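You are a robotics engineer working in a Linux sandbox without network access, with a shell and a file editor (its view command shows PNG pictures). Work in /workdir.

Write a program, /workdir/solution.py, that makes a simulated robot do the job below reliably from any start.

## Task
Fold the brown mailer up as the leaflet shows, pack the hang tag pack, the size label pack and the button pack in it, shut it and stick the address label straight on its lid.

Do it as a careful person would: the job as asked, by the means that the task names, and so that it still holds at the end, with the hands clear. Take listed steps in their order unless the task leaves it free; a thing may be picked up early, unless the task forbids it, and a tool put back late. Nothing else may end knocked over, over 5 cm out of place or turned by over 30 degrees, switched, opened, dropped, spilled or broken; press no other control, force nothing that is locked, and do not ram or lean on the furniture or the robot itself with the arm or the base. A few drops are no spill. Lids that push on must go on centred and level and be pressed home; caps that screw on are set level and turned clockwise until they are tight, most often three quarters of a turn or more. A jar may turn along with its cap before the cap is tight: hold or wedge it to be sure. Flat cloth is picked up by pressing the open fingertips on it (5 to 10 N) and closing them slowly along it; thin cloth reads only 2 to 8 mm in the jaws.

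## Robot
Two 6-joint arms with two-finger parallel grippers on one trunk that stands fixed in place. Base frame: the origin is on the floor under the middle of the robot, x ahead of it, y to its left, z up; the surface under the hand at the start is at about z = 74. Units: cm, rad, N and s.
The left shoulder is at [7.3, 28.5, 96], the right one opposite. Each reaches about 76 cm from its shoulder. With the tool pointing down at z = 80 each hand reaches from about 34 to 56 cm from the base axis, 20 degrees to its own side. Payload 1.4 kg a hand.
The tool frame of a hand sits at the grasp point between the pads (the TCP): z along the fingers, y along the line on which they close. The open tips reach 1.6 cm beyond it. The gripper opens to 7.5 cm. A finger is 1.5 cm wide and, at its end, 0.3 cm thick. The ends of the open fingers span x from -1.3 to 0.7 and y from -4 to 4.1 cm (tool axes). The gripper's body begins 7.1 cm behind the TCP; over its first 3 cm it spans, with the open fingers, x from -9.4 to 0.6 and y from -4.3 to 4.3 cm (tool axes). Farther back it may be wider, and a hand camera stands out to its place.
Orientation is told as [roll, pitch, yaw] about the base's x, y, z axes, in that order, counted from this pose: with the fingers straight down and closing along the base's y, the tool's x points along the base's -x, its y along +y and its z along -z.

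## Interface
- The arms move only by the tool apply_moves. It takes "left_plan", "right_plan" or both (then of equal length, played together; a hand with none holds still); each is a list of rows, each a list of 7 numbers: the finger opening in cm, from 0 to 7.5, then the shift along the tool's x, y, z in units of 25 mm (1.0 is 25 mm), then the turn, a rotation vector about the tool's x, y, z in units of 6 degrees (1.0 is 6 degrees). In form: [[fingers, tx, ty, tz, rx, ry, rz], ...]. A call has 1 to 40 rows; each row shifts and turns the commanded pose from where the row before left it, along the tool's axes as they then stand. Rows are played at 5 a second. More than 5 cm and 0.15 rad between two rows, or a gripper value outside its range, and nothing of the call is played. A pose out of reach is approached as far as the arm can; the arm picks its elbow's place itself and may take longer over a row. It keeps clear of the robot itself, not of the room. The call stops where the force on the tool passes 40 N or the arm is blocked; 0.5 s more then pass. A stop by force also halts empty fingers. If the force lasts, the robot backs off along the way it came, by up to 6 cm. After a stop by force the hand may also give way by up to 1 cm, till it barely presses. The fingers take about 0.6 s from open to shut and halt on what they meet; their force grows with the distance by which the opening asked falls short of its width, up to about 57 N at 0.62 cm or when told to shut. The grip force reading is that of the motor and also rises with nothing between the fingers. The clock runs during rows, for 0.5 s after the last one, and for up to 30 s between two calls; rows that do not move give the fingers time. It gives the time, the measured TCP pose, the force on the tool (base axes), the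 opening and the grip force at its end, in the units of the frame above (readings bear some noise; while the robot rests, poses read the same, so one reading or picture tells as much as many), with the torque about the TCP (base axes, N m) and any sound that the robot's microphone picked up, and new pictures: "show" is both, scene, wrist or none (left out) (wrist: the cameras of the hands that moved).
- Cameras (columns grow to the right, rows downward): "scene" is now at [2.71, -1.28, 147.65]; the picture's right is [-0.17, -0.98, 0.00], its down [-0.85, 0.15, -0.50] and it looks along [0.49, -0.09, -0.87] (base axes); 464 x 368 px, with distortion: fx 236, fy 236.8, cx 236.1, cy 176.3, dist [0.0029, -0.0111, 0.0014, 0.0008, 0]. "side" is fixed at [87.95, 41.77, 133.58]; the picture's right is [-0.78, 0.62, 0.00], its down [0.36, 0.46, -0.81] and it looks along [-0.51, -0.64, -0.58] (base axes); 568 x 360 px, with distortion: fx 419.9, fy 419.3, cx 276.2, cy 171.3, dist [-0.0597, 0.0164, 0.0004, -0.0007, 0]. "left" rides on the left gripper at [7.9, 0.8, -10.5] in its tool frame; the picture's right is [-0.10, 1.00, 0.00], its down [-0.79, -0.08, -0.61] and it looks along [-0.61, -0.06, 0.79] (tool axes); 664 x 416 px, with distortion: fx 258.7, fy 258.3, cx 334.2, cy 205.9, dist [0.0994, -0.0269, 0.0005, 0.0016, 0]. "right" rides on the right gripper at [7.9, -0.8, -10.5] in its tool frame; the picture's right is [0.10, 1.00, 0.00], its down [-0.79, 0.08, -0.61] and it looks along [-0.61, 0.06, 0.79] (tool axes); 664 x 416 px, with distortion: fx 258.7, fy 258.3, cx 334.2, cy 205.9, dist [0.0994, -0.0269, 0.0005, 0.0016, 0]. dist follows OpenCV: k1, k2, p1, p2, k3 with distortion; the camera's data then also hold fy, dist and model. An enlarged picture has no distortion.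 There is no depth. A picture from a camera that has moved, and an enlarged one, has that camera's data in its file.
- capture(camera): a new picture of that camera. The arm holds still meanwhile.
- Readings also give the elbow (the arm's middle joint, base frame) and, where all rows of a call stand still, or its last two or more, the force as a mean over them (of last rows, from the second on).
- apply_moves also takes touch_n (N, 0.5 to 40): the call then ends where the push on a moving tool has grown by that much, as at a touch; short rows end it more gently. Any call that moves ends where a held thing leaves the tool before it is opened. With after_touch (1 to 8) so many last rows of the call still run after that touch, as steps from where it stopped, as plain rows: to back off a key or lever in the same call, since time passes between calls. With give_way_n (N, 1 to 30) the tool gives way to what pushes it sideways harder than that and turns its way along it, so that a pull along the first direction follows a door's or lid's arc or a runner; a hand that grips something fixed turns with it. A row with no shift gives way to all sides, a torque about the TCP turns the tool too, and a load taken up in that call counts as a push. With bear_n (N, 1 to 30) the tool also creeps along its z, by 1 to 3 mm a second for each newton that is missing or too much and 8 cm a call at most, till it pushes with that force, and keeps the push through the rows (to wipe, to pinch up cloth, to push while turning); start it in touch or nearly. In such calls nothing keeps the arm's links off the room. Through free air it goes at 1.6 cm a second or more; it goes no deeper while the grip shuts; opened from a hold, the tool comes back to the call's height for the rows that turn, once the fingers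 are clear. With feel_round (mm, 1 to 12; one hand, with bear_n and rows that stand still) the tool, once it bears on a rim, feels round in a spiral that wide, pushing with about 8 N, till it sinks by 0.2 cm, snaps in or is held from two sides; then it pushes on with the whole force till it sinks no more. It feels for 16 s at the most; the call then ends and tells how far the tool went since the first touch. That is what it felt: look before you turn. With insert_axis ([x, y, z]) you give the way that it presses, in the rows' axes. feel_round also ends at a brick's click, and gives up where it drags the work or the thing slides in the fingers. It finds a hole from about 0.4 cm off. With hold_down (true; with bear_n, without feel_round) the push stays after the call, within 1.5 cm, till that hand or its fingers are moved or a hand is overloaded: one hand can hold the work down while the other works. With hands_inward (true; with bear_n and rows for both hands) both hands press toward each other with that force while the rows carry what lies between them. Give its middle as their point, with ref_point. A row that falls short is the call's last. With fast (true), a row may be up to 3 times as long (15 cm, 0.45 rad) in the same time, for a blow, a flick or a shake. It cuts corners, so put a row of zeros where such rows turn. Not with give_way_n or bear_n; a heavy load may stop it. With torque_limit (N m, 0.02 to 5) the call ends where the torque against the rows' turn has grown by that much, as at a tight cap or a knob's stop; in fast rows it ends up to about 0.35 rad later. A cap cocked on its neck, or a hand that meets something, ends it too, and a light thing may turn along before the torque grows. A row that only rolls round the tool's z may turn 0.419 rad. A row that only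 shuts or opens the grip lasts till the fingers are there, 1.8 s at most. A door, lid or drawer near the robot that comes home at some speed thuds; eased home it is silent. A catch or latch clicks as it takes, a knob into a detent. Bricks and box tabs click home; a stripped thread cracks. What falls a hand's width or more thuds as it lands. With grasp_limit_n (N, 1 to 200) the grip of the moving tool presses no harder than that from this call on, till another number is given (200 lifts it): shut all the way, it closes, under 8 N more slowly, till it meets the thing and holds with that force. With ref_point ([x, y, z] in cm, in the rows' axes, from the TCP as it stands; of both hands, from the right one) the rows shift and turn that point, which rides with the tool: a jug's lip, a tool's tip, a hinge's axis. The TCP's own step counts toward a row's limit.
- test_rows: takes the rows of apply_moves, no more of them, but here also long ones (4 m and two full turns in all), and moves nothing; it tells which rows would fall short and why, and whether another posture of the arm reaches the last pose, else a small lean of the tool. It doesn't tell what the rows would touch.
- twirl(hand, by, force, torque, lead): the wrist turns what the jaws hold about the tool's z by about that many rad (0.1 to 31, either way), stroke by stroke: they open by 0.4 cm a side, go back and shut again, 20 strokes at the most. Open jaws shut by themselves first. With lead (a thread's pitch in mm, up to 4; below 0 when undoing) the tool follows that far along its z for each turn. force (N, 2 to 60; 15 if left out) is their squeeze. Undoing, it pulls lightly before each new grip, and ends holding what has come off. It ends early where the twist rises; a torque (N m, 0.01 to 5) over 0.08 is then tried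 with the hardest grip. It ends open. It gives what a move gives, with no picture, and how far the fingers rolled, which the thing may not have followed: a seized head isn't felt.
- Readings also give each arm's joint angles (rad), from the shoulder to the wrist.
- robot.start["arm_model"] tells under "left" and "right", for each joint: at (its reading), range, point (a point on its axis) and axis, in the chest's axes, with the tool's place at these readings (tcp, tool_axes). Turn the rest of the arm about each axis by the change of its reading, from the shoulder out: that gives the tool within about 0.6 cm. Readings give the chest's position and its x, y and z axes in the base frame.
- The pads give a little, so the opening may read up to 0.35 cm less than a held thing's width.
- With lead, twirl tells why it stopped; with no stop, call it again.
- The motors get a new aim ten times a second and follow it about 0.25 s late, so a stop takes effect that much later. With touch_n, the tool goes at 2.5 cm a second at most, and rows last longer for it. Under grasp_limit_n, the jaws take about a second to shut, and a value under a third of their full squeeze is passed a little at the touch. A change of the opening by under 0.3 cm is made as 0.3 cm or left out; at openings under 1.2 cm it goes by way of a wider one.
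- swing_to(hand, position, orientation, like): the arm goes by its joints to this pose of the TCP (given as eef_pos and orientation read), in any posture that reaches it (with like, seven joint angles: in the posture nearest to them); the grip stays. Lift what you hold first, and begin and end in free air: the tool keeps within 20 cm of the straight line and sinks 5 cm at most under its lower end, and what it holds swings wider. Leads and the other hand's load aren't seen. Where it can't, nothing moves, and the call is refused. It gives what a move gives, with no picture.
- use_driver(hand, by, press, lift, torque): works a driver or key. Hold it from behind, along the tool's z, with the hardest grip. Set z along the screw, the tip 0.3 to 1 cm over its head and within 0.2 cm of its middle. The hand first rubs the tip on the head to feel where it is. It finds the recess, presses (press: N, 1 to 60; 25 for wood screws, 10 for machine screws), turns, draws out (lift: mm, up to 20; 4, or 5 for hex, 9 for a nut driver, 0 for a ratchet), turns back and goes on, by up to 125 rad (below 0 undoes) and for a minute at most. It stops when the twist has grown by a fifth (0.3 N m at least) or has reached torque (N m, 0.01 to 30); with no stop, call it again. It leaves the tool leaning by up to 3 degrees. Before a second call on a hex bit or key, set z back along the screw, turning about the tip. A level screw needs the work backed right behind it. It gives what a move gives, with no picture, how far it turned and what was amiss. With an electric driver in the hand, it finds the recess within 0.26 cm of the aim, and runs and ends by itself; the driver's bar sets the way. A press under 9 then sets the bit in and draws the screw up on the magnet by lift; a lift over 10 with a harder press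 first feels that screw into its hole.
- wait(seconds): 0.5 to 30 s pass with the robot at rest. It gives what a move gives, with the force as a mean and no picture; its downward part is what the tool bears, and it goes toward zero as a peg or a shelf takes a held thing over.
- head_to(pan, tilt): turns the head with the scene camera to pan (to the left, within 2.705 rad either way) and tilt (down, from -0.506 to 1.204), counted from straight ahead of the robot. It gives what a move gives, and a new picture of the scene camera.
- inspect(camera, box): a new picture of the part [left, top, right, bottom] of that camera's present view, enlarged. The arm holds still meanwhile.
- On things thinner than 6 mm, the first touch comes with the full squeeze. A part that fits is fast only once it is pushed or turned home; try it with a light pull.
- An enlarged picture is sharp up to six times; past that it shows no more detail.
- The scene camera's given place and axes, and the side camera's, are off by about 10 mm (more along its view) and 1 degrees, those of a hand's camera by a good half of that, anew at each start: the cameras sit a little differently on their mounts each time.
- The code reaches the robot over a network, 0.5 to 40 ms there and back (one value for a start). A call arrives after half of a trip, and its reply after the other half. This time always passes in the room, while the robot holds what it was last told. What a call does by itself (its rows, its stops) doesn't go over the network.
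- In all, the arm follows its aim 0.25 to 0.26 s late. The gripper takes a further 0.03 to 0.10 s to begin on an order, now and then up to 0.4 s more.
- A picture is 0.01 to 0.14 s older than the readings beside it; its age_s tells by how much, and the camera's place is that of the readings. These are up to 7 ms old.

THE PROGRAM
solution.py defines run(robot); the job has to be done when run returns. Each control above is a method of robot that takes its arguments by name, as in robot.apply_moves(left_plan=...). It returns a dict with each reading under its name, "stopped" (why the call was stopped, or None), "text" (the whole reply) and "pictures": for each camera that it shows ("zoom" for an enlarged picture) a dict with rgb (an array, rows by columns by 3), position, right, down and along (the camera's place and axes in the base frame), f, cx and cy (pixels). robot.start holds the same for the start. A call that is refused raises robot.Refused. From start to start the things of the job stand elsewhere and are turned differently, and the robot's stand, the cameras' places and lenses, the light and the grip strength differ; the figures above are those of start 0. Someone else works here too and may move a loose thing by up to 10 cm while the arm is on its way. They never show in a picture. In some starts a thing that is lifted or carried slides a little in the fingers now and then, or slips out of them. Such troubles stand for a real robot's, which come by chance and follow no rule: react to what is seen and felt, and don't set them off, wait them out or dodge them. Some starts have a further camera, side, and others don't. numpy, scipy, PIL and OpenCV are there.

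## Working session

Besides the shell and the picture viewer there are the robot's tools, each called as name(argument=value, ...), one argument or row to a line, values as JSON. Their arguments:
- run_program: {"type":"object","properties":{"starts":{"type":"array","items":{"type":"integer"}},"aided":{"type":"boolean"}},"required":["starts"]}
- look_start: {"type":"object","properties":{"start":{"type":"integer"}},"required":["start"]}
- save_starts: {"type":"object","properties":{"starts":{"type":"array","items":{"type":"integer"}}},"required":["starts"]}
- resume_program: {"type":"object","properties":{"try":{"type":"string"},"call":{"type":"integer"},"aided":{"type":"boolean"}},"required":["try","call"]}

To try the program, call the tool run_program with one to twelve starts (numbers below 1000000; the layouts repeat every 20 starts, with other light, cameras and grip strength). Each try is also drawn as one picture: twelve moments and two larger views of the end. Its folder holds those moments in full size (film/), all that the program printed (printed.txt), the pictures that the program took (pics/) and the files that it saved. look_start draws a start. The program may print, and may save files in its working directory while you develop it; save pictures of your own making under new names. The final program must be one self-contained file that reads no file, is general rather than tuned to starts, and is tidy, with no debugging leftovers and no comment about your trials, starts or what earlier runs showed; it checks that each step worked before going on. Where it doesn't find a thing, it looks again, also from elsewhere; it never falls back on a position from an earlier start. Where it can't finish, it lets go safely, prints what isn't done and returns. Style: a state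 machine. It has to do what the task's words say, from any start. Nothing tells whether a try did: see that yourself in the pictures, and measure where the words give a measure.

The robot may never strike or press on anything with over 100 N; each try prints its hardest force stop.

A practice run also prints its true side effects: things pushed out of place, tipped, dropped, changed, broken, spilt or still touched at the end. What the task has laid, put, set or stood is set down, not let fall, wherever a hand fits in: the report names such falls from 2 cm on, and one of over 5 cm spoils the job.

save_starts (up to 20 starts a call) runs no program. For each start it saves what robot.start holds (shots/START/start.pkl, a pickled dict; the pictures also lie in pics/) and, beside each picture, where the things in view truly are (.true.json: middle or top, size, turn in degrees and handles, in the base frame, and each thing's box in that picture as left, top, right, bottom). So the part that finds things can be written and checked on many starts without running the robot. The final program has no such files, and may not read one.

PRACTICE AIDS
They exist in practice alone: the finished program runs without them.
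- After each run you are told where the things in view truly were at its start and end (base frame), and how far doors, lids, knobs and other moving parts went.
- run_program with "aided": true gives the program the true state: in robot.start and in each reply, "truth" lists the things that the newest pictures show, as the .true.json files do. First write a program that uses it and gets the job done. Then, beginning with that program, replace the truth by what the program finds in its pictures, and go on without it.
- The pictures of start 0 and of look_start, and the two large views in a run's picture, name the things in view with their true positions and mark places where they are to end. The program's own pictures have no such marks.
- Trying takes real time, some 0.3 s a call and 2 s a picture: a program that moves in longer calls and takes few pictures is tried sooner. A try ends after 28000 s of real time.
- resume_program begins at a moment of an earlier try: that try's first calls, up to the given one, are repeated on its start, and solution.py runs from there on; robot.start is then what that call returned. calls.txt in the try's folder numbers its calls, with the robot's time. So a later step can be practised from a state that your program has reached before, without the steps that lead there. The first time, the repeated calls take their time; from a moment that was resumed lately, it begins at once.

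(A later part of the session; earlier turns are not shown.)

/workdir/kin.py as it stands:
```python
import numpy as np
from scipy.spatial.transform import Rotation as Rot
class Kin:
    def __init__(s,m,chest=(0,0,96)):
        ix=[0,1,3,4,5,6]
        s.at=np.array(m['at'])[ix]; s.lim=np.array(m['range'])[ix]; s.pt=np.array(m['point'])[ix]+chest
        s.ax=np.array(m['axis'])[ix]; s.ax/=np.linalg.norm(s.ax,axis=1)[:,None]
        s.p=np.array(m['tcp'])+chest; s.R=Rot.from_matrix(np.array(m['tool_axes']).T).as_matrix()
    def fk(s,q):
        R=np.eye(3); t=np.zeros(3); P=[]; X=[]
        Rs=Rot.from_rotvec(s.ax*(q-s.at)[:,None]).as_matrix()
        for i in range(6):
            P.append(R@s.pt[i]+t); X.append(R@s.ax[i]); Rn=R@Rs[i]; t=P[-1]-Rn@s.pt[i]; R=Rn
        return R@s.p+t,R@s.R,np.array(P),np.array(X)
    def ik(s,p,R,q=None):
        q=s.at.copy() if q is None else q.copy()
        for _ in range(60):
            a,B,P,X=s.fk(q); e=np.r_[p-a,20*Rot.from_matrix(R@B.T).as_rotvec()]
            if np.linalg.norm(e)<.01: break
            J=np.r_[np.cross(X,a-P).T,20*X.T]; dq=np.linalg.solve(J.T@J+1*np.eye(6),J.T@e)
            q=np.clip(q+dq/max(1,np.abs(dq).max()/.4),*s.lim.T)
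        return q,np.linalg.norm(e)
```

```bash
cd /workdir && cat p2_see.py p3_job.py
```

```text
# ---------------------------------------------------------------- the mailer's shape

def both_sides(half):
    return half + [(u, -v) for u, v in half[::-1]]


def panel_table():
    """name: (parent, point on the crease, crease axis, outline), all on the flat blank."""
    notch = [(-11.85 + 1.05 * s, 1.05 * c) for c, s in map(cos_sin, (90, 60, 30, 0))]
    corner = [(26.0 + 2.45 * s, 4.8 + 2.45 * c) for c, s in map(cos_sin, (0, 22, 45, 68, 90))]
    panels = {
        "base": (None, (0, 0), (0, 1), both_sides([(-5.67, 8.83), (5.67, 8.83)])),
        "front": ("base", (-5.67, 0), (0, 1), both_sides(notch + [(-11.85, 8.5), (-5.67, 8.5)])),
        "back": ("base", (5.67, 0), (0, -1), both_sides([(5.67, 8.5), (11.97, 8.5)])),
        "lid": ("back", (11.97, 0), (0, -1), both_sides([(11.97, 7.66), (22.9, 7.66)])),
        "tuck": ("lid", (22.95, 0), (0, -1), both_sides([(22.95, 7.25)] + corner)),
    }
    ear = [(5.98, 8.5), (5.98, 13.4), (6.3, 13.65), (10.15, 13.65), (11.5, 11.3), (11.75, 8.5)]
    inner = [(5.35, 15.81), (5.1, 21.8), (4.05, 21.8), (3.9, 22.1), (2.1, 22.1), (1.9, 21.8)]
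    wing = [(12.15, 7.66), (12.4, 8.6), (12.8, 9.6), (13.5, 10.6), (15.0, 12.0), (16.7, 13.0), (20.3, 13.0), (22.25, 7.66)]
    for side, s in SIDE.items():
        for name, parent, crease, outline in (
                ("front ear", "front", 8.5, [(-u, v) for u, v in ear]),
                ("back ear", "back", 8.5, ear),
                ("outer", "base", 8.83, [(-5.8, 8.83), (-5.8, 15.1), (5.8, 15.1), (5.8, 8.83)]),
                ("top", side + " outer", 15.14, [(-5.4, 15.14), (-5.4, 15.81), (5.4, 15.81), (5.4, 15.14)]),
                ("inner", side + " top", 15.81, inner + [(-u, v) for u, v in inner[::-1]]),
                ("wing", "lid", 7.66, wing)):
            panels[f"{side} {name}"] = (parent, (0, s * crease), (s, 0), [(u, s * v) for u, v in outline])
    return panels


PANELS = panel_table()
CARD = 0.3
GRID, GRID_ORIGIN = 20, vec(22, 30)      # cells per cm, and the base's middle, in maps of the flat blank


def panel_frames(folds):
    """Each panel's turn and shift from the flat blank to where the creases' angles put it."""
    frames = {"base": (np.eye(3), np.zeros(3))}
    for name, (parent, point, axis, _) in PANELS.items():
        if parent:
            (R, t), pivot = frames[parent], vec(*point, CARD / 2)
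            turn = rot(vec(*axis, 0) * np.radians(folds[name]))
            frames[name] = R @ turn, t + R @ (pivot - turn @ pivot)
    return frames


def outline_map():
    """Signed distance from the flat blank's outline, negative inside."""
    inside = np.zeros((60 * GRID, 60 * GRID), np.uint8)
    for *_, outline in PANELS.values():
        cv2.fillPoly(inside, [np.round((np.array(outline) + GRID_ORIGIN) * GRID).astype(np.int32)], 1)
    inside = cv2.morphologyEx(inside, cv2.MORPH_CLOSE, np.ones((7, 7)))
    signed = cv2.distanceTransform(1 - inside, cv2.DIST_L2, 5) - cv2.distanceTransform(inside, cv2.DIST_L2, 5)
    return cv2.GaussianBlur(signed / GRID, (0, 0), 1)


OUTLINE = outline_map()


# ---------------------------------------------------------------- pictures

CARD_TINT = vec(0.43, 0.19)              # ln(R/B) and ln(R/G), over those of the table


def sample(image, xy):
    flat = xy.reshape(xy.shape[0], -1, 2).astype(np.float32)
    out = cv2.remap(image, flat[..., 0], flat[..., 1], cv2.INTER_LINEAR, borderMode=cv2.BORDER_REPLICATE)
    return out.reshape(xy.shape[:-1] + image.shape[2:])


class View:
    """A picture with its camera's pose, as brightness and tint relative to the table."""

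    def __init__(self, picture, white=None):
        self.rgb = picture["rgb"]
        self.size = vec(self.rgb.shape[1], self.rgb.shape[0])
        self.p = vec(*picture["position"])
        self.R = Rotation.from_matrix(np.array([picture["right"], picture["down"], picture["along"]]).T).as_matrix()
        self.focal = vec(picture["f"], picture.get("fy", picture["f"]))
        self.middle = vec(picture["cx"], picture["cy"])
        self.lens = vec(*picture.get("dist", [0] * 5))
        log = np.log(cv2.GaussianBlur(self.rgb.astype(np.float32), (0, 0), 0.8) + 4)
        self.light = log.mean(-1)
        tint = np.stack([log[..., 0] - log[..., 2], log[..., 0] - log[..., 1]], -1)
        self.white = self.table_tint(tint) if white is None else white
        self.tint = (tint - self.white).astype(np.float32)

    def table_tint(self, tint):
        spots = np.mgrid[30:60:0.5, -40:20:0.5, TABLE:TABLE + 1].reshape(3, -1).T
        pixels = self.pixels(spots[self.shows(spots)])
        light, tint = sample(self.light, pixels), sample(tint, pixels)
        tint = tint[light > np.percentile(light, 60)]
        return np.median(tint[tint[:, 0] < np.percentile(tint[:, 0], 10) + 0.15], 0)

    def pixels(self, points, pose=None):
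        p, R = pose or (self.p, self.R)
        d = (points - p) @ R
        depth = np.maximum(d[..., 2], 1e-3)
        x, y = np.clip(d[..., 0] / depth, -1.6, 1.6), np.clip(d[..., 1] / depth, -1.2, 1.2)
        k1, k2, p1, p2, k3 = self.lens
        r = x * x + y * y
        gain = 1 + r * (k1 + r * (k2 + r * k3))
        bent = [x * gain + 2 * p1 * x * y + p2 * (r + 2 * x * x), y * gain + p1 * (r + 2 * y * y) + 2 * p2 * x * y]
        return np.stack(bent, -1) * self.focal + self.middle

    def shows(self, points, border=2):
        pixels = self.pixels(points)
        return ((pixels > border) & (pixels < self.size - 1 - border)).all(-1) & ((points - self.p) @ self.R[:, 2] > 1)

    def rays(self, pixels):
        """Directions in the camera's own axes."""
        K = np.array([[self.focal[0], 0, self.middle[0]], [0, self.focal[1], self.middle[1]], [0, 0, 1]])
        flat = cv2.undistortPoints(np.asarray(pixels, float).reshape(-1, 1, 2), K, self.lens)[:, 0]
        return np.c_[flat, np.ones(len(flat))]

    def on_level(self, pixels, z):
        d = self.rays(pixels) @ self.R.T
        return self.p + d * ((z - self.p[2]) / np.minimum(d[:, 2], -0.02))[:, None]

    def brown(self):
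        off = self.tint - CARD_TINT
        mask = ((off[..., 0] > -0.22) & (off[..., 0] < 0.25) & (abs(off[..., 1] - 0.42 * off[..., 0]) < 0.08)).astype(np.uint8)
        return cv2.morphologyEx(cv2.morphologyEx(mask, cv2.MORPH_OPEN, np.ones((3, 3))), cv2.MORPH_CLOSE, np.ones((3, 3)))

    def card_rim(self):
        """Rays to where the largest stretches of card end against the table."""
        count, labels, stats, _ = cv2.connectedComponentsWithStats(self.brown())
        if count < 2:
            return np.zeros((0, 3))
        area = stats[1:, cv2.CC_STAT_AREA]
        mask = np.isin(labels, 1 + np.flatnonzero(area > 0.2 * area.max())).astype(np.uint8)
        rim = np.vstack([c[:, 0] for c in cv2.findContours(mask, cv2.RETR_EXTERNAL, cv2.CHAIN_APPROX_NONE)[0]])[::2].astype(float)
        soft = cv2.GaussianBlur(mask.astype(np.float32), (0, 0), 2)
        out = -np.stack([sample(cv2.Sobel(soft, -1, 1, 0), rim), sample(cv2.Sobel(soft, -1, 0, 1), rim)], -1)
        out /= np.linalg.norm(out, axis=1)[:, None] + 1e-9
        beyond = rim + 5 * out
        free = ((rim > 4) & (rim < self.size - 5)).all(1) & (sample(self.tint, beyond)[:, 0] < 0.15)
        free &= sample(self.light, beyond) > sample(self.light, rim - 6 * out) - 0.1
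        return self.rays((rim + 0.5 * out)[free]) if free.any() else np.zeros((0, 3))


def rim_miss(rays, p, R, centre, yaw):
    """How far rays from a camera pass the outline of a flat blank (cm, as seen from about 20 cm)."""
    B = yawed(yaw)
    d, eye = rays @ R.T @ B, (p - centre) @ B
    drop = np.minimum(d[:, 2], -0.05)
    miss = [sample(OUTLINE, ((eye + d * ((z - eye[2]) / drop)[:, None])[:, :2] + GRID_ORIGIN) * GRID) for z in (0, CARD)]
    return np.minimum(*miss) * np.maximum(0.6, 20 * drop / -eye[2]) * np.sqrt(-drop / np.linalg.norm(d, axis=1))


def finger_ends(g):
    """The two fingers' corners that stand out farthest in the hand camera's picture."""
    return np.array([(0.6, s * (g / 2 + 0.19), 1.6) for s in (1, -1)])


def find_finger_ends(views, guesses):
    """Where those corners are, in pictures whose background changes while the fingers stay."""
    red = np.percentile([v.rgb[..., 0] for v in views], 75, axis=0).astype(np.float32)
    found = []
    for x, y in np.round(guesses).astype(int):
        patch = cv2.resize(cv2.GaussianBlur(red[y - 25:y + 30, x - 30:x + 30], (0, 0), 0.5), None, fx=4, fy=4, interpolation=cv2.INTER_CUBIC)
        level = (np.percentile(patch, 4) + np.percentile(patch, 60)) / 2
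        _, labels, stats, _ = cv2.connectedComponentsWithStats((patch < level).astype(np.uint8))
        rows, columns = np.nonzero(labels == 1 + stats[1:, cv2.CC_STAT_AREA].argmax())
        found.append((vec(columns[rows <= rows.min() + 6].mean(), rows.min() - 0.5) + 0.5) / 4 - 0.5 + (x - 30, y - 25))
    return np.array(found)


def mounted(mount, errors):
    """A hand camera's true place and axes in the tool frame."""
    return mount[0] + errors[15:18], rot(errors[18:21]) @ mount[1]


def fit_arm(arm, shots, mount, width, centre, yaw):
    """An arm's errors from its camera's (view, joints) of the flat blank; also the share of rim that fits."""
    first = shots[0][0]
    ends = find_finger_ends([view for view, _ in shots], first.pixels(finger_ends(width), mount))
    rims = [(view.card_rim(), q) for view, q in shots]
    rims = [(rays, q) for rays, q in rims if len(rays) > 30]
    if len(rims) < 4:
        return arm.errors, 0.0

    def camera(q, errors):
        (p, R), (place, axes) = arm.true_pose(q, errors), mounted(mount, errors)
        return p + R @ place, R @ axes

    def linearised(errors):
        parts = [slopes(lambda x: 0.02 * (first.pixels(finger_ends(width), mounted(mount, x)) - ends).ravel(), errors, [1e-4] * 21)] * 600
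        for rays, q in rims:
            parts.append(through_pose(lambda p, R: rim_miss(rays, p, R, centre, yaw), lambda x: camera(q, x), errors))
        return np.concatenate([e for e, _ in parts]), np.vstack([J for _, J in parts])

    errors = robust_fit(linearised, Arm.USUAL, Arm.SPREAD, [3, 3, 2, 2, 1, 1, 0.5, 0.5, 0.3, 0.3, 0.2, 0.2, 0.15, 0.15], 0.6)
    return errors, np.mean([np.mean(abs(rim_miss(rays, *camera(q, errors), centre, yaw)) < 0.2) for rays, q in rims])


def search_blank(view):
    """The flat blank's rough place and turn in a head picture, and the share of it that shows."""
    cell, low = 0.5, vec(-15, -70)
    grid = np.mgrid[0:240, 0:280].transpose(1, 2, 0) * cell + low
    spots = np.dstack([grid, np.full(grid.shape[:2], TABLE)])
    seen = sample(view.brown().astype(np.float32), view.pixels(spots)) * view.shows(spots)
    patch = np.mgrid[-62:63, -62:63].transpose(1, 2, 0) * cell
    best = (-np.inf,)
    for yaw in range(-180, 180, 4):
        signed = sample(OUTLINE, (patch @ yawed(yaw)[:2, :2] + GRID_ORIGIN) * GRID)
        shape = np.where(signed < 0, 1.0, np.where(signed < 2, -1.0, 0.0)).astype(np.float32)
        score = cv2.matchTemplate(seen.astype(np.float32), shape, cv2.TM_CCORR) / (signed < 0).sum()
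        at = np.unravel_index(score.argmax(), score.shape)
        best = max(best, (score.max(), yaw, *((vec(*at) + 62) * cell + low)))
    return vec(best[2], best[3], TABLE), float(best[1]), best[0]


def head_pose(view, errors):
    return view.p + view.R @ errors[:3], view.R @ rot(errors[3:])


def fit_blank(view, centre, yaw, with_head):
    """The flat blank's exact place and turn, a correction of the head camera, and the share of rim that fits."""
    rays = view.card_rim()
    if len(rays) < 30:
        return centre, yaw, np.zeros(6), 0.0

    def camera(x):
        (p, R), B = head_pose(view, x[3:]), yawed(x[2])
        return (p - vec(x[0], x[1], TABLE)) @ B, B.T @ R

    def residual(p, R):
        return rim_miss(rays, p, R, np.zeros(3), 0.0)

    spread = np.r_[5, 5, 10, np.r_[[1.0] * 3, np.radians([1.0] * 3)] * (1 if with_head else 1e-3)]
    x = robust_fit(lambda x: through_pose(residual, camera, x), np.r_[centre[:2], yaw, np.zeros(6)], spread,
                   [2, 1, 1, 0.5, 0.3, 0.2, 0.15, 0.1, 0.1], 0.2)
    return vec(x[0], x[1], TABLE), x[2], x[3:], np.mean(abs(residual(*camera(x))) < 0.2)


# ---------------------------------------------------------------- the job

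# Looks at the flat blank that calibrate the left hand: tip u, v, z, lean ahead, lean leftward, camera side.
CALIBRATION_LOOKS = [
    (-4, -2, 14, 15, -45, 240), (0, 4, 16, -20, -45, 240), (-6, -3, 10, 0, 5, 220), (0, 4, 10, 35, 15, 220),
    (0, 9, 12, 5, -45, 150), (-4, 6, 13, 40, -20, 130), (-7, 6, 13, 15, 10, 90), (10, 7, 11, 35, -15, 70),
    (3, 9, 15, 35, -10, 60), (-1, 9, 13, 0, -30, 50)]


def tool(h, forward, inward, camera):
    """A tool attitude told for the left hand, mirrored for the right one; inward leans the tip towards the other hand."""
    s = SIDE[h]
    return ahead(forward) @ leftward(-s * inward) @ down(s * camera)


def pointing(h, compass, dip, roll):
    """The same for a tool that points to a compass direction and dips below the horizon; at roll 0 its camera is on top."""
    s = SIDE[h]
    return yawed(s * compass) @ ahead(90 - dip) @ down(s * roll)


class Job:
    def __init__(self, robot):
        self.robot = robot
        self.hands = Hands(robot)
        self.white = {}                      # each camera's tint of the table
        self.head_errors = np.zeros(6)
        self.mount = {}
        self.centre, self.yaw = None, 0.0    # the mailer's frame
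        self.folds = {name: 0.0 for name in PANELS}

    # ---- frames

    def world(self, point):
        return self.centre + np.asarray(point, float) @ yawed(self.yaw).T

    def local(self, point):
        return (point - self.centre) @ yawed(self.yaw)

    def at(self, point, R, g=None, part=TIP, push=FREE):
        """The stop that puts a part of the tool at a point, all in the mailer's frame."""
        B = yawed(self.yaw)
        return Stop(self.world(point) - B @ R @ part, B @ R, g, None if push is None else B @ push)

    def where(self, h, part=TIP):
        p, R = self.hands.pose(h)
        return self.local(p + R @ part)

    def on(self, panel, point, folds=None):
        """A point of the flat blank as the folds carry it, and the direction in which its panel's inner face looks."""
        R, t = panel_frames({**self.folds, **(folds or {})})[panel]
        return R @ point + t, R[:, 2]

    # ---- looking

    def head_view(self, picture):
        view = View(picture, self.white.get("scene"))
        self.white["scene"] = view.white
        view.p, view.R = head_pose(view, self.head_errors)
        return view

    def overview(self):
        self.hands.last = self.robot.head_to(pan=0.0, tilt=1.05)
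        return self.head_view(self.hands.last["pictures"]["scene"])

    def close_up(self, overview, points, border=4):
        pixels = overview.pixels(np.asarray(points))
        low, high = pixels.min(0) - border, pixels.max(0) + border
        half = max((high - low) / overview.size).clip(1 / 6, 1) * overview.size / 2
        middle = np.clip((low + high) / 2, half, overview.size - half)
        box = [int(x) for x in np.r_[middle - half, middle + half]]
        return self.head_view(self.robot.inspect(camera="scene", box=box)["pictures"]["zoom"])

    def park(self, *hs):
        """Takes hands up and out of the head camera's view of the mailer."""
        hs = hs or SIDE
        low = {h: self.hands.goal(h) for h in hs if self.hands.goal(h)[0][2] < TABLE + 14}
        if low:
            self.hands.move(step=3, **{h: Stop(vec(p[0], p[1], TABLE + 15), R) for h, (p, R) in low.items()})
        self.hands.swing(**{h: Stop(vec(28, 29 * SIDE[h], TABLE + 24), down(180)) for h in hs})

    def find_blank(self, with_head=False):
        overview = self.overview()
        self.centre, self.yaw, share = search_blank(overview)
        if share < 0.5:
            raise Trouble("the flat mailer is not in view")
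        corners = [(u, v, 0) for *_, outline in PANELS.values() for u, v in outline]
        view = self.close_up(overview, self.world(corners))
        self.centre, self.yaw, errors, share = fit_blank(view, self.centre, self.yaw, with_head)
        self.head_errors += errors
        return share

    def calibrate_hand(self, h):
        hands, shots = self.hands, []
        for u, v, z, forward, sideways, camera in CALIBRATION_LOOKS:
            R = tool(h, forward, -sideways, camera)
            hands.swing(**{h: Stop(self.centre + vec(u, v * SIDE[h], z) - R @ TIP, R, 7.5)})
            shots.append((hands.rest(h, show="wrist")["pictures"][h], hands.joints(h)))
        whites = np.array([View(picture).white for picture, _ in shots])
        self.white[h] = np.median(whites, 0)
        shots = [(View(picture, self.white[h]), q) for picture, q in shots]
        p, R = hands.reading(h)
        self.mount[h] = R.T @ (shots[-1][0].p - p), R.T @ shots[-1][0].R
        hands.arm[h].errors, share = fit_arm(hands.arm[h], shots, self.mount[h], hands.width(h), self.centre, self.yaw)
        self.park(h)
        return share
```

```bash
cd /workdir && cat dev.py xl.py b.sh ck2.py off.py mon.py tab.py; python3 tab.py
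```

```text
# ---------------------------------------------------------------- DEV ONLY
import pickle,base64,zlib
np.set_printoptions(precision=2,suppress=True,linewidth=200)
SHORT={'front wall':'F','back wall':'B','left front ear':'lfe','right front ear':'rfe','left back ear':'lbe','right back ear':'rbe','left outer wall':'lo','left wall top':'lt','left inner wall':'li','right outer wall':'ro','right wall top':'rt','right inner wall':'ri','lid':'lid','tuck flap':'tk','left lid wing':'lw','right lid wing':'rw'}
class Counting:
    def __init__(s,r): s._r=r; s.n=0; s.start=r.start; s.Refused=r.Refused
    def __getattr__(s,k):
        f=getattr(s._r,k)
        def g(**kw):
            s.n+=1; r=f(**kw)
            if r.get('stopped'): print('   STOP',s.n,r['stopped'][:260])
            for l in r.get('text','').split('\n'):
                if 'sound' in l.lower() or 'heard' in l.lower(): print('   SOUND',s.n,l[:90])
            return r
        return g
class Dev(Job):
    def __init__(s,robot):
        ck=globals().get('CKPT'); robot=Counting(robot); s.T={}; s.now={}
        if not ck: Job.__init__(s,robot); s.name=None; return
        d=pickle.loads(zlib.decompress(base64.b64decode(ck))); s.__dict__.update(d['job']); s.robot=robot; robot.n=d['n']; s.name=d['name']
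        s.hands=object.__new__(Hands); s.hands.__dict__.update(d['hands']); s.hands.robot=robot; s.hands.arm={}
        for h in SIDE: a=s.hands.arm[h]=object.__new__(Arm); a.__dict__.update(d['arm'][h])
        if 'aim' in d['hands']: s.hands.want=s.hands.__dict__.pop('aim'); s.hands.give={h:np.zeros(6) for h in SIDE}
    def ck(s,name):
        H={k:v for k,v in s.hands.__dict__.items() if k not in('robot','arm')}; H['last']={k:v for k,v in H['last'].items() if k not in('pictures','truth')}
        d=dict(job={k:v for k,v in s.__dict__.items() if k not in('robot','hands')},hands=H,arm={h:a.__dict__ for h,a in s.hands.arm.items()},n=s.robot.n,name=name)
        open(f'ck_{name}.txt','w').write(f"{s.robot.n} "+base64.b64encode(zlib.compress(pickle.dumps(d))).decode())
    def tr(s,tag='',cams=('scene','side'),use=False):
        T={}
        for c in cams: T.update({t['name'].replace('brown mailer ',''):t for t in s.robot.capture(camera=c).get('truth',[])})
        s.T=T; s.now.update({v:T[k]['now'] for k,v in SHORT.items() if k in T}); t=T.get('brown mailer')
        print('>>',tag,(t['centre'],t['yaw']+90,t['tilt']) if t else '?',' '.join(f"{v}={T[k]['now']:.0f}" for k,v in SHORT.items() if k in T and abs(T[k]['now'])>0.6))
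        if use:
            for k in SHORT:
                if k in T: s.folds[k.replace(' wall top',' top').replace(' wall','').replace(' flap','').replace('lid wing','wing')]=T[k]['now']
        if t and use:
            if not hasattr(s,'gauge'): s.gauge=s.centre-vec(*t['centre'][:2],74),s.yaw-t['yaw']-90
            s.centre=vec(*t['centre'][:2],74)+s.gauge[0]; s.yaw=t['yaw']+90+s.gauge[1]
    def st(s,tag,*hs,part=TIP):
        for h in hs or SIDE:
            p,R=s.hands.pose(h); c,Rc=s.hands.goal(h); B=yawed(s.yaw)
            print(tag,h[0],'tip',s.where(h,part),'e',(p+R@part-c-Rc@part)@B,'er %.0f'%np.degrees(np.linalg.norm(rotvec(R@Rc.T))),'f',(s.hands.force(h)@B).round(1),'g',s.hands.width(h))
    def zoom(s,cam='side',p=(0,0,5),rad=14):
        v=View(s.robot.capture(camera=cam)['pictures'][cam],vec(0,0)); P=s.world(p); x,y=v.pixels(P); r=v.focal[0]*rad/np.linalg.norm(P-v.p); rx=r*v.size[0]/v.size[1]
        s.robot.inspect(camera=cam,box=[int(max(0,x-rx)),int(max(0,y-r)),int(min(v.size[0],x+rx)),int(min(v.size[1],y+r))])
    def go(s,h,*a,step=2,options=None,**k): return s.hands.move(step=step,options=options,**{h:s.at(*a,**k)})
    def way(s,h,pts,R,g=None,part=TIP,push=FREE,**k): return s.hands.move(**k,**{h:[s.at(p,R,g,part,push) for p in pts]})

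C=vec(.6,0,1.6)
def hold(b,h,p,R,g=3,n=15):
    b.way(h,[vec(*p,2),vec(*p,.3)],R,g,C); b.go(h,vec(*p,.3),R,g,C,push=vec(0,0,-n))
def stroke(b,h,panel,fold,pt,angles,Rs,force,g=0,part=TIP,rest=None,**k):
    rest=b.folds[fold] if rest is None else rest; way=[]
    for a in angles:
        p,n=b.on(panel,vec(*pt),{fold:a}); way.append(b.at(p,Rs(a) if callable(Rs) else Rs,g,part,n*force*np.clip((a-rest)/20,0,1)))
    return b.hands.move(**k,**{h:way})
#!/bin/bash
# b.sh exp.py [RUN ckname]
cd /workdir; cat p1_core.py p2_see.py p3_job.py dev.py $1 > solution.py
if [ -n "$2" ]; then d=$(ls -d runs/$2* | tail -1); read n c < <(cat $d/ck_$3.txt; echo); echo "CKPT='$c'" >> solution.py; echo "try $(basename $d) call $n"; fi
python3 -m py_compile solution.py
# pose checker with the new names
from off import *
import geom, chk as _c
from geom import sheet
LONG={'F':'front','B':'back','lid':'lid','tk':'tuck'}
for a,b in(('l','left'),('r','right')):
    for c,d in(('fe','front ear'),('be','back ear'),('o','outer'),('t','top'),('i','inner'),('w','wing')): LONG[a+c]=b+' '+d
def on(panel,pt,ang):
    f={n:0 for n in PANELS}; f.update({LONG[k]:v for k,v in ang.items()}); R,t=panel_frames(f)[LONG.get(panel,panel)]; return R@vec(*pt)+t
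chk=_c.chk
def aim(h,az,el,roll=0):
    """told for the left hand: pointing to compass az, el below the horizon, camera on top at roll 0; roll>0 turns camera to the pointing direction's left"""
    s=SIDE[h]; return yawed(s*az)@ahead(90-el)@down(s*roll)
import pickle
exec(open('/workdir/p1_core.py').read()); exec(open('/workdir/p2_see.py').read()); exec(open('/workdir/p3_job.py').read())
np.set_printoptions(precision=2,suppress=True,linewidth=200)
S=pickle.load(open('/workdir/shots/9/start.pkl','rb'))
class FR: start=S
H=Hands(FR)
import sys,glob,cv2,numpy as np
# mon.py run pattern cols width [i j k...]
d=sorted(glob.glob(f'/workdir/runs/{sys.argv[1]}*'))[-1]; f=sorted(sum([glob.glob(f'{d}/pics/*{p}*.png') for p in sys.argv[2].split(',')],[]))
cols=int(sys.argv[3]); W=int(sys.argv[4])
if len(sys.argv)>5: f=eval('f['+sys.argv[5]+']') if ':' in sys.argv[5] else [f[int(i)] for i in sys.argv[5:]]
ims=[]
for x in f:
    i=cv2.imread(x); H=int(W*0.66); k=min(W/i.shape[1],H/i.shape[0]); i=cv2.resize(i,None,fx=k,fy=k,interpolation=cv2.INTER_AREA if k<1 else cv2.INTER_CUBIC)
    i=(255*(i/255.)**0.75).astype(np.uint8)
    o=np.zeros((H,W,3),np.uint8); o[:i.shape[0],:i.shape[1]]=i[:H,:W]; cv2.putText(o,x.split('/')[-1][:-4],(3,14),0,.5,(0,0,255),1); ims.append(o)
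ims+=[ims[0]*0]*(-len(ims)%cols)
cv2.imwrite('/workdir/v/m.png',np.vstack([np.hstack(ims[r:r+cols]) for r in range(0,len(ims),cols)])); print(d,len(f))
import json,pickle,glob
for i in range(20):
    T={}
    for f in glob.glob(f'shots/{i}/pics/*.true.json'):
        for t in json.load(open(f))['things']: T[t['name']]=t
    s=pickle.load(open(f'shots/{i}/start.pkl','rb'))
    o=f'{i:2d} '
    for n in ['brown mailer','hang tag pack','size label pack','button pack','address label']:
        t=T.get(n)
        o+= f"| {t['centre']} {t['yaw']:.0f} " if t else '| - '
    print(o, T['brown mailer']['size'], [T[n]['size'] for n in ['hang tag pack','size label pack','button pack'] if n in T] if i<3 else '', list(s['pictures']) if len(s['pictures'])<4 else '')
    if i in(12,): print(sorted(T))
 0 | [36.6, -10.0, 74.1] -100 | [48.3, -44.8, 74.8] -17 | [51.9, -33.3, 74.8] 96 | [41.6, -34.4, 74.8] -129 | [55.2, 16.0, 81.5] -66  [17.6, 11.3, 0.3] [[9.0, 4.5, 1.7], [8.0, 4.5, 1.7], [7.0, 4.2, 1.7]] 
 1 | [36.6, 4.3, 74.1] -87 | [54.5, -18.2, 74.8] 172 | [40.6, -36.2, 74.8] -42 | [58.3, -32.1, 74.8] 170 | [49.5, 27.3, 81.5] -107  [17.6, 11.3, 0.3] [[9.0, 4.5, 1.7], [8.0, 4.5, 1.7], [7.0, 4.2, 1.7]] 
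 2 | [25.5, -2.3, 74.1] -96 | [39.0, -32.9, 74.8] 47 | [52.4, -30.7, 74.8] -74 | [24.0, -33.9, 74.8] -62 | [46.4, 27.2, 81.5] -109  [17.6, 11.3, 0.3] [[9.0, 4.5, 1.7], [8.0, 4.5, 1.7], [7.0, 4.2, 1.7]] 
 3 | [34.1, -11.2, 74.1] -82 | [38.6, -40.7, 74.8] 157 | [51.0, -29.2, 74.8] -43 | [22.4, -32.6, 74.8] -121 | [43.8, 24.6, 81.5] -97  [17.6, 11.3, 0.3]  
 4 | [38.0, -3.7, 74.1] -127 | [46.7, -35.3, 74.8] -75 | [64.9, -29.2, 74.8] 131 | [36.4, -32.3, 74.8] -118 | [52.1, 21.1, 81.5] -96  [17.6, 11.3, 0.3]  
 5 | [33.2, 3.2, 74.1] -105 | [57.9, -18.5, 74.8] -118 | [41.3, -28.3, 74.8] 16 | [28.8, -24.4, 74.8] 23 | [46.8, 27.4, 81.5] -67  [17.6, 11.3, 0.3]  
 6 | [42.5, 4.9, 74.1] -91 | [53.8, -18.3, 74.8] -93 | [64.3, -17.3, 74.8] 109 | [42.9, -37.3, 74.8] -13 | [51.5, 26.0, 81.5] -100  [17.6, 11.3, 0.3]  
 7 | [44.1, 2.3, 74.1] -88 | [51.4, -30.1, 74.8] -30 | [59.5, -17.1, 74.8] -83 | [31.9, -20.0, 74.8] 162 | [60.1, 31.6, 81.5] -116  [17.6, 11.3, 0.3]  
 8 | [39.3, 2.0, 74.1] -83 | [46.1, -33.8, 74.8] -62 | [57.6, -24.2, 74.8] -120 | [67.1, -19.1, 74.8] 32 | [51.5, 24.6, 81.5] -96  [17.6, 11.3, 0.3]  
 9 | [39.2, 0.7, 74.1] -84 | [48.7, -31.8, 74.8] 155 | [55.3, -17.5, 74.8] -117 | [30.2, -20.9, 74.8] -93 | [50.1, 25.4, 81.5] -56  [17.6, 11.3, 0.3]  
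10 | [38.8, 2.1, 74.1] -89 | [52.0, -21.9, 74.8] 55 | [52.2, -33.2, 74.8] 134 | [34.8, -28.5, 74.8] -106 | [56.8, 24.7, 81.5] -63  [17.6, 11.3, 0.3]  
11 | [51.0, -2.3, 74.1] 30 | [46.2, -30.6, 74.8] -24 | [64.8, -24.6, 74.8] -66 | [31.5, -25.2, 74.8] 102 | [58.3, 26.5, 81.5] -90  [17.6, 11.3, 0.3]  
12 | [43.3, 2.2, 74.1] -95 | [50.1, -26.4, 74.8] -69 | [59.8, -18.9, 74.8] 42 | [30.1, -30.5, 74.8] -67 | [50.5, 25.9, 81.5] -54  [17.6, 11.3, 0.3]  
['address label', 'brown mailer', 'brown mailer front wall', 'brown mailer inside', 'brown mailer left inner wall', 'brown mailer right back ear', 'brown mailer right front ear', 'brown mailer right inner wall', 'brown mailer right outer wall', 'brown mailer right wall top', 'button pack', 'hang tag pack', 'label feeder', 'shirt tray', 'size label pack', 'yellow t-shirt']
13 | [26.7, 4.0, 74.1] -95 | [29.6, -31.1, 74.8] 45 | [52.3, -17.0, 74.8] 117 | [38.4, -19.0, 74.8] 73 | [50.3, 24.2, 81.5] -60  [17.6, 11.3, 0.3]  
14 | [41.5, -3.3, 74.1] -79 | [57.6, -28.7, 74.8] -165 | [74.4, -24.7, 74.8] 171 | [37.8, -33.5, 74.8] 111 | [54.2, 25.5, 81.5] -53  [17.6, 11.3, 0.3]  
15 | [31.3, -1.1, 74.1] -94 | [40.5, -29.0, 74.8] -95 | [49.7, -23.5, 74.8] 9 | [56.5, -35.0, 74.8] 73 | [52.9, 27.6, 81.5] -66  [17.6, 11.3, 0.3]  
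16 | [38.9, 0.1, 74.1] -74 | [60.8, -13.8, 74.8] -13 | [53.7, -36.6, 74.8] -85 | [36.2, -25.5, 74.8] -64 | [54.8, 28.9, 81.5] -74  [17.6, 11.3, 0.3]  
17 | [25.3, 1.1, 74.1] -89 | [59.2, -18.5, 74.8] -172 | [46.0, -37.0, 74.8] 10 | [42.9, -21.6, 74.8] 34 | [49.9, 25.8, 81.5] -75  [17.6, 11.3, 0.3]  
18 | [33.7, 3.9, 74.1] -97 | [46.3, -34.6, 74.8] 18 | [53.3, -19.7, 74.8] -31 | [35.5, -38.2, 74.8] -109 | [50.9, 26.5, 81.5] -91  [17.6, 11.3, 0.3]  
19 | [34.7, -0.9, 74.1] -70 | [54.9, -34.7, 74.8] 83 | [45.6, -31.8, 74.8] 4 | [55.1, -15.5, 74.8] 143 | [49.0, 27.0, 81.5] -93  [17.6, 11.3, 0.3]  
```

View /workdir/v/a.png

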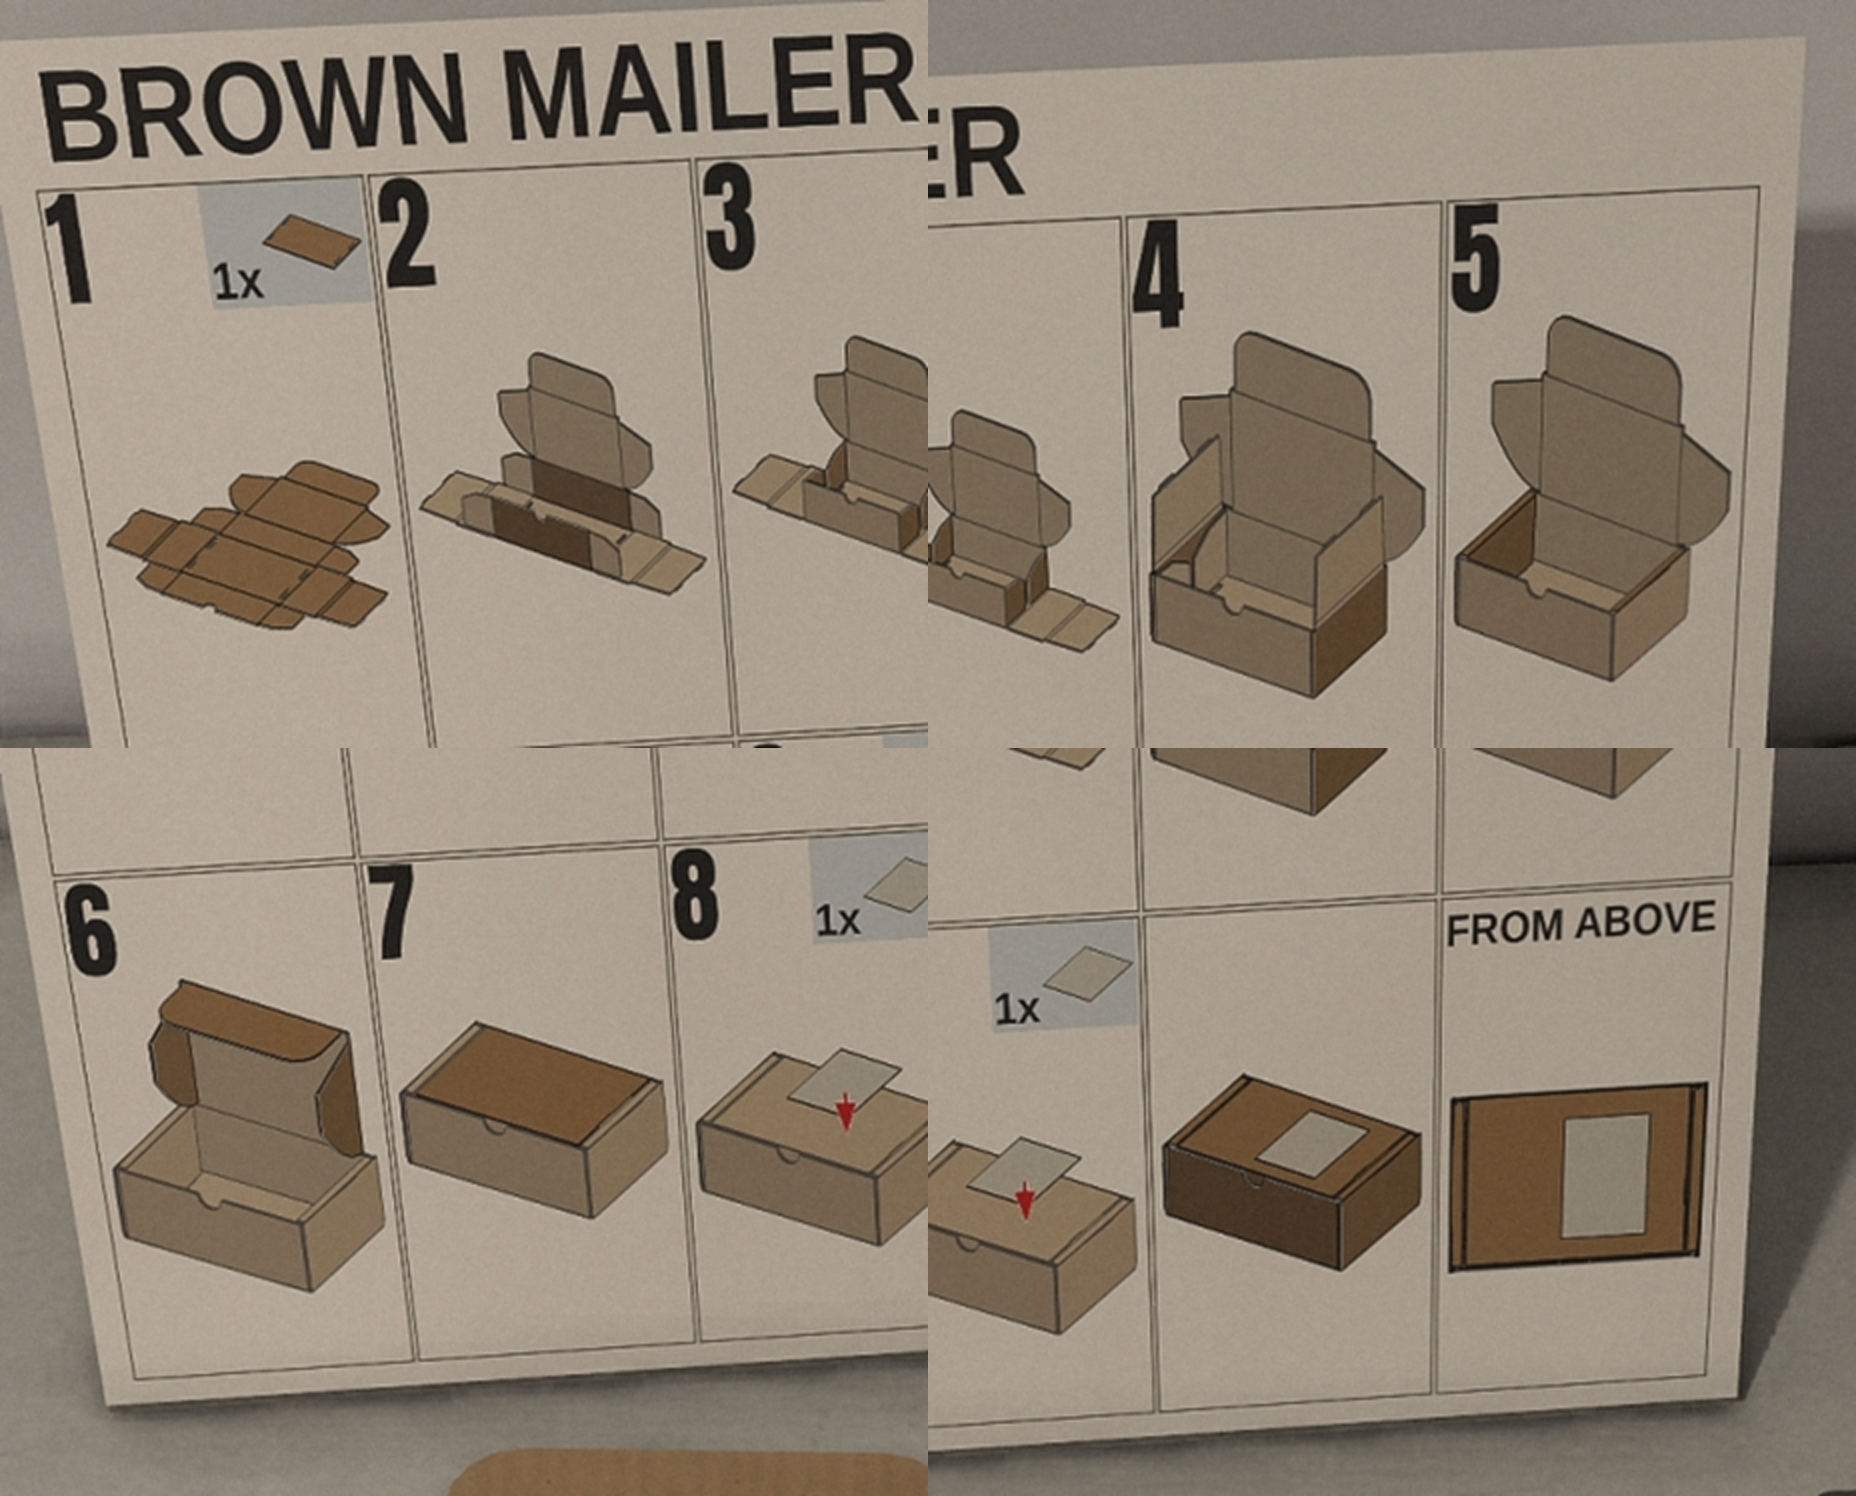

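```bash
cd /workdir && cat geom.py chk.py; cat x1.py; ls runs; nproc; free -g
```

```text
import numpy as np, cv2, pickle
from scipy.spatial import ConvexHull
from scipy.spatial.transform import Rotation as Rot
from kin import Kin
def A(*x): return np.array(x,float)
def rv(v): return Rot.from_rotvec(v).as_matrix()
def mir(p): return p+[(u,-v) for u,v in p[::-1]]
PANELS={'base':(None,None,None,mir([(-5.67,8.83),(5.67,8.83)])),
 'F':('base',(-5.67,0),(0,1),mir([(-11.85,8.5),(-5.67,8.5)])),
 'B':('base',(5.67,0),(0,-1),mir([(5.67,8.5),(11.97,8.5)])),
 'lid':('B',(11.97,0),(0,-1),mir([(11.97,7.66),(22.95,7.66)])),
 'tk':('lid',(22.95,0),(0,-1),mir([(22.95,7.25),(26.2,7.25),(27.2,6.9),(28.1,6.),(28.45,5.)]))}
for n,s in(('l',1),('r',-1)):
    f=lambda p:[(u,s*v) for u,v in p]
    PANELS[n+'fe']=('F',(0,s*8.5),(s,0),f([(-6,8.5),(-6,13.55),(-10.1,13.55),(-11.6,11.2),(-11.7,8.5)]))
    PANELS[n+'be']=('B',(0,s*8.5),(s,0),f([(6,8.5),(6,13.55),(10.1,13.55),(11.6,11.2),(11.7,8.5)]))
    PANELS[n+'o']=('base',(0,s*8.83),(s,0),f([(-5.75,8.83),(-5.75,15.14),(5.75,15.14),(5.75,8.83)]))
    PANELS[n+'t']=(n+'o',(0,s*15.14),(s,0),f([(-5.5,15.14),(-5.5,15.81),(5.5,15.81),(5.5,15.14)]))
    PANELS[n+'i']=(n+'t',(0,s*15.81),(s,0),f([(-5.3,15.81),(-5.3,21.9),(5.3,21.9),(5.3,15.81)]))
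    PANELS[n+'w']=('lid',(0,s*7.66),(s,0),f([(12.1,7.66),(12.6,9.4),(13.3,10.4),(15,12),(16.7,12.95),(20.3,12.95),(22.25,7.66)]))
def box_frames(ang):
    F={}
    for n,(par,pt,ax,_) in PANELS.items():
        if par is None: F[n]=(np.eye(3),np.zeros(3)); continue
        R=rv(A(*ax,0)*np.radians(ang.get(n,0))); p=A(*pt,.15); Rp,tp=F[par]
        F[n]=(Rp@R,tp+Rp@(p-R@p))
    return F
class Cvx:
    def __init__(s,V,name='',ds=.6):
        s.name=name; V=np.array(V,float); h=ConvexHull(V); s.V=V; s.T=h.simplices; s.E=h.equations; S=[V]
        for t in V[h.simplices]:
            n=int(max(np.linalg.norm(t-np.roll(t,1,0),axis=1))/ds)+1; i,j=np.triu_indices(n+1); w=np.c_[i,j-i,n-j]/n; S.append(w@t)
        S=np.vstack(S); s.S=S[np.unique(np.round(S/(ds*.5)),axis=0,return_index=True)[1]]
    def at(s,R,t):
        o=object.__new__(Cvx); o.name=s.name; o.T=s.T; o.V=s.V@R.T+t; o.S=s.S@R.T+t; n=s.E[:,:3]@R.T; o.E=np.c_[n,s.E[:,3]-n@t]; return o
def cd(a,b,far=4):
    gap=np.linalg.norm(np.maximum(0,np.maximum(a.V.min(0)-b.V.max(0),b.V.min(0)-a.V.max(0))))
    if gap>far: return gap
    f=lambda a,b:(a.S@b.E[:,:3].T+b.E[:,3]).max(1).min()
    x,y=f(a,b),f(b,a)
    if min(x,y)<=0: return min(x,y)
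    from scipy.spatial import cKDTree
    return max(gap,min(x,y),cKDTree(a.S).query(b.S)[0].min()-.25)
def dist(As,Bs,far=4): return min((cd(a,b,far),a.name,b.name) for a in As for b in Bs)
def boxv(x,y,z): return [(a,b,c) for a in x for b in y for c in z]
def cyl(p,q,r,n=10):
    p,q=A(*p),A(*q); z=(q-p)/np.linalg.norm(q-p); x=np.cross(z,(.3,.5,.81)); x/=np.linalg.norm(x); y=np.cross(z,x)
    return [e+r*(x*np.cos(t)+y*np.sin(t)) for e in(p,q) for t in np.arange(n)*2*np.pi/n]
PC={n:Cvx([(u,v,z) for u,v in P[3] for z in(0,.3)],n,.5) for n,P in PANELS.items()}
def box(ang,c=(0,0,0),B=np.eye(3)):
    return [PC[n].at(B@R,B@t+c) for n,(R,t) in box_frames(ang).items()]
FING={}
for s in(1,-1):
    FING[s]=[Cvx([(x,s*y,z) for z,xs,ys in((1.6,(-.55,.65),(0,.24)),(-1.2,(-3,.65),(0,.75))) for x in xs for y in ys],'tip',.3),
      Cvx([(x,s*y,z) for z,xs,ys in((-1.2,(-3,.65),(0,.75)),(-4.5,(-6.2,.65),(.3,2.15)),(-5.7,(-7.5,.65),(.4,2.7))) for x in xs for y in ys],'fin'),
      Cvx(boxv((-9.4,.65),(s*.4,s*2.7),(-6.9,-5.7)),'mount')]
BODY=[Cvx(boxv((-9.2,.6),(-4.4,4.4),(-8.9,-6.9)),'body',1),Cvx(cyl((-4.3,0,-8.9),(-4.3,0,-15),3),'motor',1),Cvx(boxv((-9.3,-7.3),(-1.7,1.7),(-11,-9)),'conn',1)]
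CAM={h:[Cvx([A(8.6,s*.85,-11.6)+rv((0,-.65,0))@v for v in np.array(boxv(*[(-1.1,1.1)]*3))],'cam'),Cvx(cyl((-1.3,0,-11.8),(8,s*.85,-11.8),.5,4),'stalk')] for h,s in(('left',1),('right',-1))}
def hand(h,p,R,g):
    return [f.at(R,p+R[:,1]*s*g/2) for s in(1,-1) for f in FING[s]]+[b.at(R,p) for b in BODY+CAM[h]]
_S=pickle.load(open('/workdir/shots/12/start.pkl','rb')); K={h:Kin(_S['arm_model'][h]) for h in('left','right')}
U={'w':Cvx(cyl((0,0,-3),(0,0,9.5),3.),'wrist5',1.2),'p':Cvx(cyl((0,0,-4),(0,0,4),3.5),'wrist4',1.2),'l':Cvx(boxv((-3,3),(-3.3,3.3),(0,7.4)),'link4',1.2),'f':Cvx(cyl((0,0,0),(0,0,25),3.4),'fore',1.5),'u':Cvx(cyl((0,0,0),(0,0,26),3.6),'upper',1.5)}
def fr(z,y):
    z=z/np.linalg.norm(z); y=y-z*(y@z); y/=np.linalg.norm(y); return np.c_[np.cross(y,z),y,z]
def arm(h,p,R,g,q=None):
    q,e=K[h].ik(p,R,q); _,_,P,X=K[h].fk(q); out=P[4]-P[3]; o=X[4]*np.sign(out@X[4]); w=P[4]-o*(out@o)
    return hand(h,p,R,g)+[U['w'].at(fr(o,X[3]),w),U['p'].at(fr(X[3],o),P[3]),U['l'].at(fr(w-P[3],X[3]),P[3]),U['f'].at(fr(P[3]-P[2],X[3]),P[2]),U['u'].at(fr(P[2]-P[1],X[3]),P[1])],q,e
PLAT=[Cvx(boxv((-8,15.5),(-43,45),(78,86.3)),'platform',2)]
def render(groups,c,az,el,span=40,W=420,H=340):
    az,el=np.radians([az,el]); f=-A(np.cos(el)*np.cos(az),np.cos(el)*np.sin(az),np.sin(el)); r=A(-np.sin(az),np.cos(az),0); d=np.cross(f,r)
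    im=np.full((H,W,3),235,np.uint8); Z=np.full((H,W),1e9); yy,xx=np.mgrid[:H,:W]; k=W/span
    for parts,col in groups:
        for o in parts:
            P=(o.V-c)@np.c_[r,d,f]*k+(W/2,H/2,0)
            for t,e in zip(o.T,o.E):
                if e[:3]@f>-1e-3: continue
                T=P[t]; x0,y0=np.maximum(0,np.floor(T[:,:2].min(0))).astype(int); x1,y1=np.minimum((W,H),np.ceil(T[:,:2].max(0))+1).astype(int)
                if x1<=x0 or y1<=y0: continue
                M=np.c_[T[:,:2],np.ones(3)]
                if abs(np.linalg.det(M))<1e-3: continue
                w=np.stack([xx[y0:y1,x0:x1],yy[y0:y1,x0:x1],np.ones((y1-y0,x1-x0))],-1)@np.linalg.inv(M); z=w@T[:,2]; m=(w.min(-1)>-.01)&(z<Z[y0:y1,x0:x1])
                Z[y0:y1,x0:x1][m]=z[m]; im[y0:y1,x0:x1][m]=A(*col)*(.45+.55*abs(e[:3]@(-f*.7+(0.2,0.1,.45)))).clip(0,1)
    return im
def scene(ang,c,L=None,R=None,B=np.eye(3)):
    g=[(box(ang,c,B),(90,150,215))]
    if L: g.append((arm('left',*L)[0],(230,150,110)))
    if R: g.append((arm('right',*R)[0],(120,200,120)))
    return g
def sheet(ims,cols):
    ims=ims+[ims[0]*0]*(-len(ims)%cols); cv2.imwrite('/workdir/v/g.png',np.vstack([np.hstack(ims[i:i+cols]) for i in range(0,len(ims),cols)]))
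from geom import *
import geom
from lib import *
def chk(tag,ang,L=None,R=None,c=(39,0,74),yaw=0,ims=None,views=((200,25),(270,10)),skip=()):
    c=A(*c); B=Rz(yaw); bx=box(ang,c,B); o=tag; P={}; g=[(bx,(90,150,215))]
    for h,T,col in(('left',L,(230,150,110)),('right',R,(120,200,120))):
        if T is None: continue
        tip,Rr,gg=T; Rw=B@Rr; P[h],q,e=arm(h,c+B@A(*tip)-Rw@A(0,0,1.6),Rw,gg); g.append((P[h],col))
        m=np.minimum(q-K[h].lim[:,0],K[h].lim[:,1]-q); d=dist([p for p in P[h] if p.name!='tip'],[b for b in bx if b.name not in skip])
        zt=min(p.V[:,2].min() for p in P[h] if p.name not in('tip','fin'))-74
        o+=f' | {h[0]} ik{e:.1f} j{m.argmin()}:{m.min():.2f} box{d[0]:.1f}({d[1]},{d[2]}) pl{dist(P[h],PLAT)[0]:.1f} z{zt:.1f}'
    if len(P)==2: d=dist(P['left'],P['right']); o+=f' | LR {d[0]:.1f}({d[1]},{d[2]})'
    print(o)
    if ims is not None:
        for az,el in views: ims.append(render(g,c+(0,0,10),az,el,span=55))

def run(robot):
    b=Dev(robot); H=b.hands
    RL=tool('left',0,35,90); h='right'; v=-3; R=tool(h,25,25,90); P=C
    H.swing(left=b.at((3,1,6),RL,3,C),right=b.at((-13,v,6),R,0,P))
    hold(b,'left',(3,1),RL); b.tr('',['scene'],True)
    b.way(h,[(-12.7,v,1.2),(-12.7,v,.9),(-11.,v,.9)],R,0,P,step=.5); b.st('under',h,part=P)
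    for A in ([25,35,45],[55,65,75],[85,95,105]):
        stroke(b,h,'front','front',(-10.6,v,-.3),A,R,3,part=C,rest=15); b.st(str(A[-1]),h,part=C); b.tr('',['side'])
    stroke(b,h,'front','front',(-10.6,v,-.3),[85,70,55,40],R,0,part=C); b.go(h,(-12.5,-8,7),R,0,C); b.go('left',(2,3,8),RL,3,C); b.tr('rel',['scene'],True)
    b.park('right'); b.ck('f50')
002_start12
003_start12
004_start16
005_start15
006_start15
007_start15
008_start15
009_start15
010_start15
011_start15
012_start12
013_start10
014_start10
015_start12
016_start12
017_start9
018_start9
019_start12
019_start9
020_start9
021_start9
022_start9
023_start9
024_start9
025_start9
026_start9
027_start9
028_start9
029_start9
030_start9
031_start9
032_start9
033_start9
034_start9
035_start9
036_start9
037_start9
2
               total        used        free      shared  buff/cache   available
Mem:               3           0           3           0           0           3
Swap:              0           0           0
```

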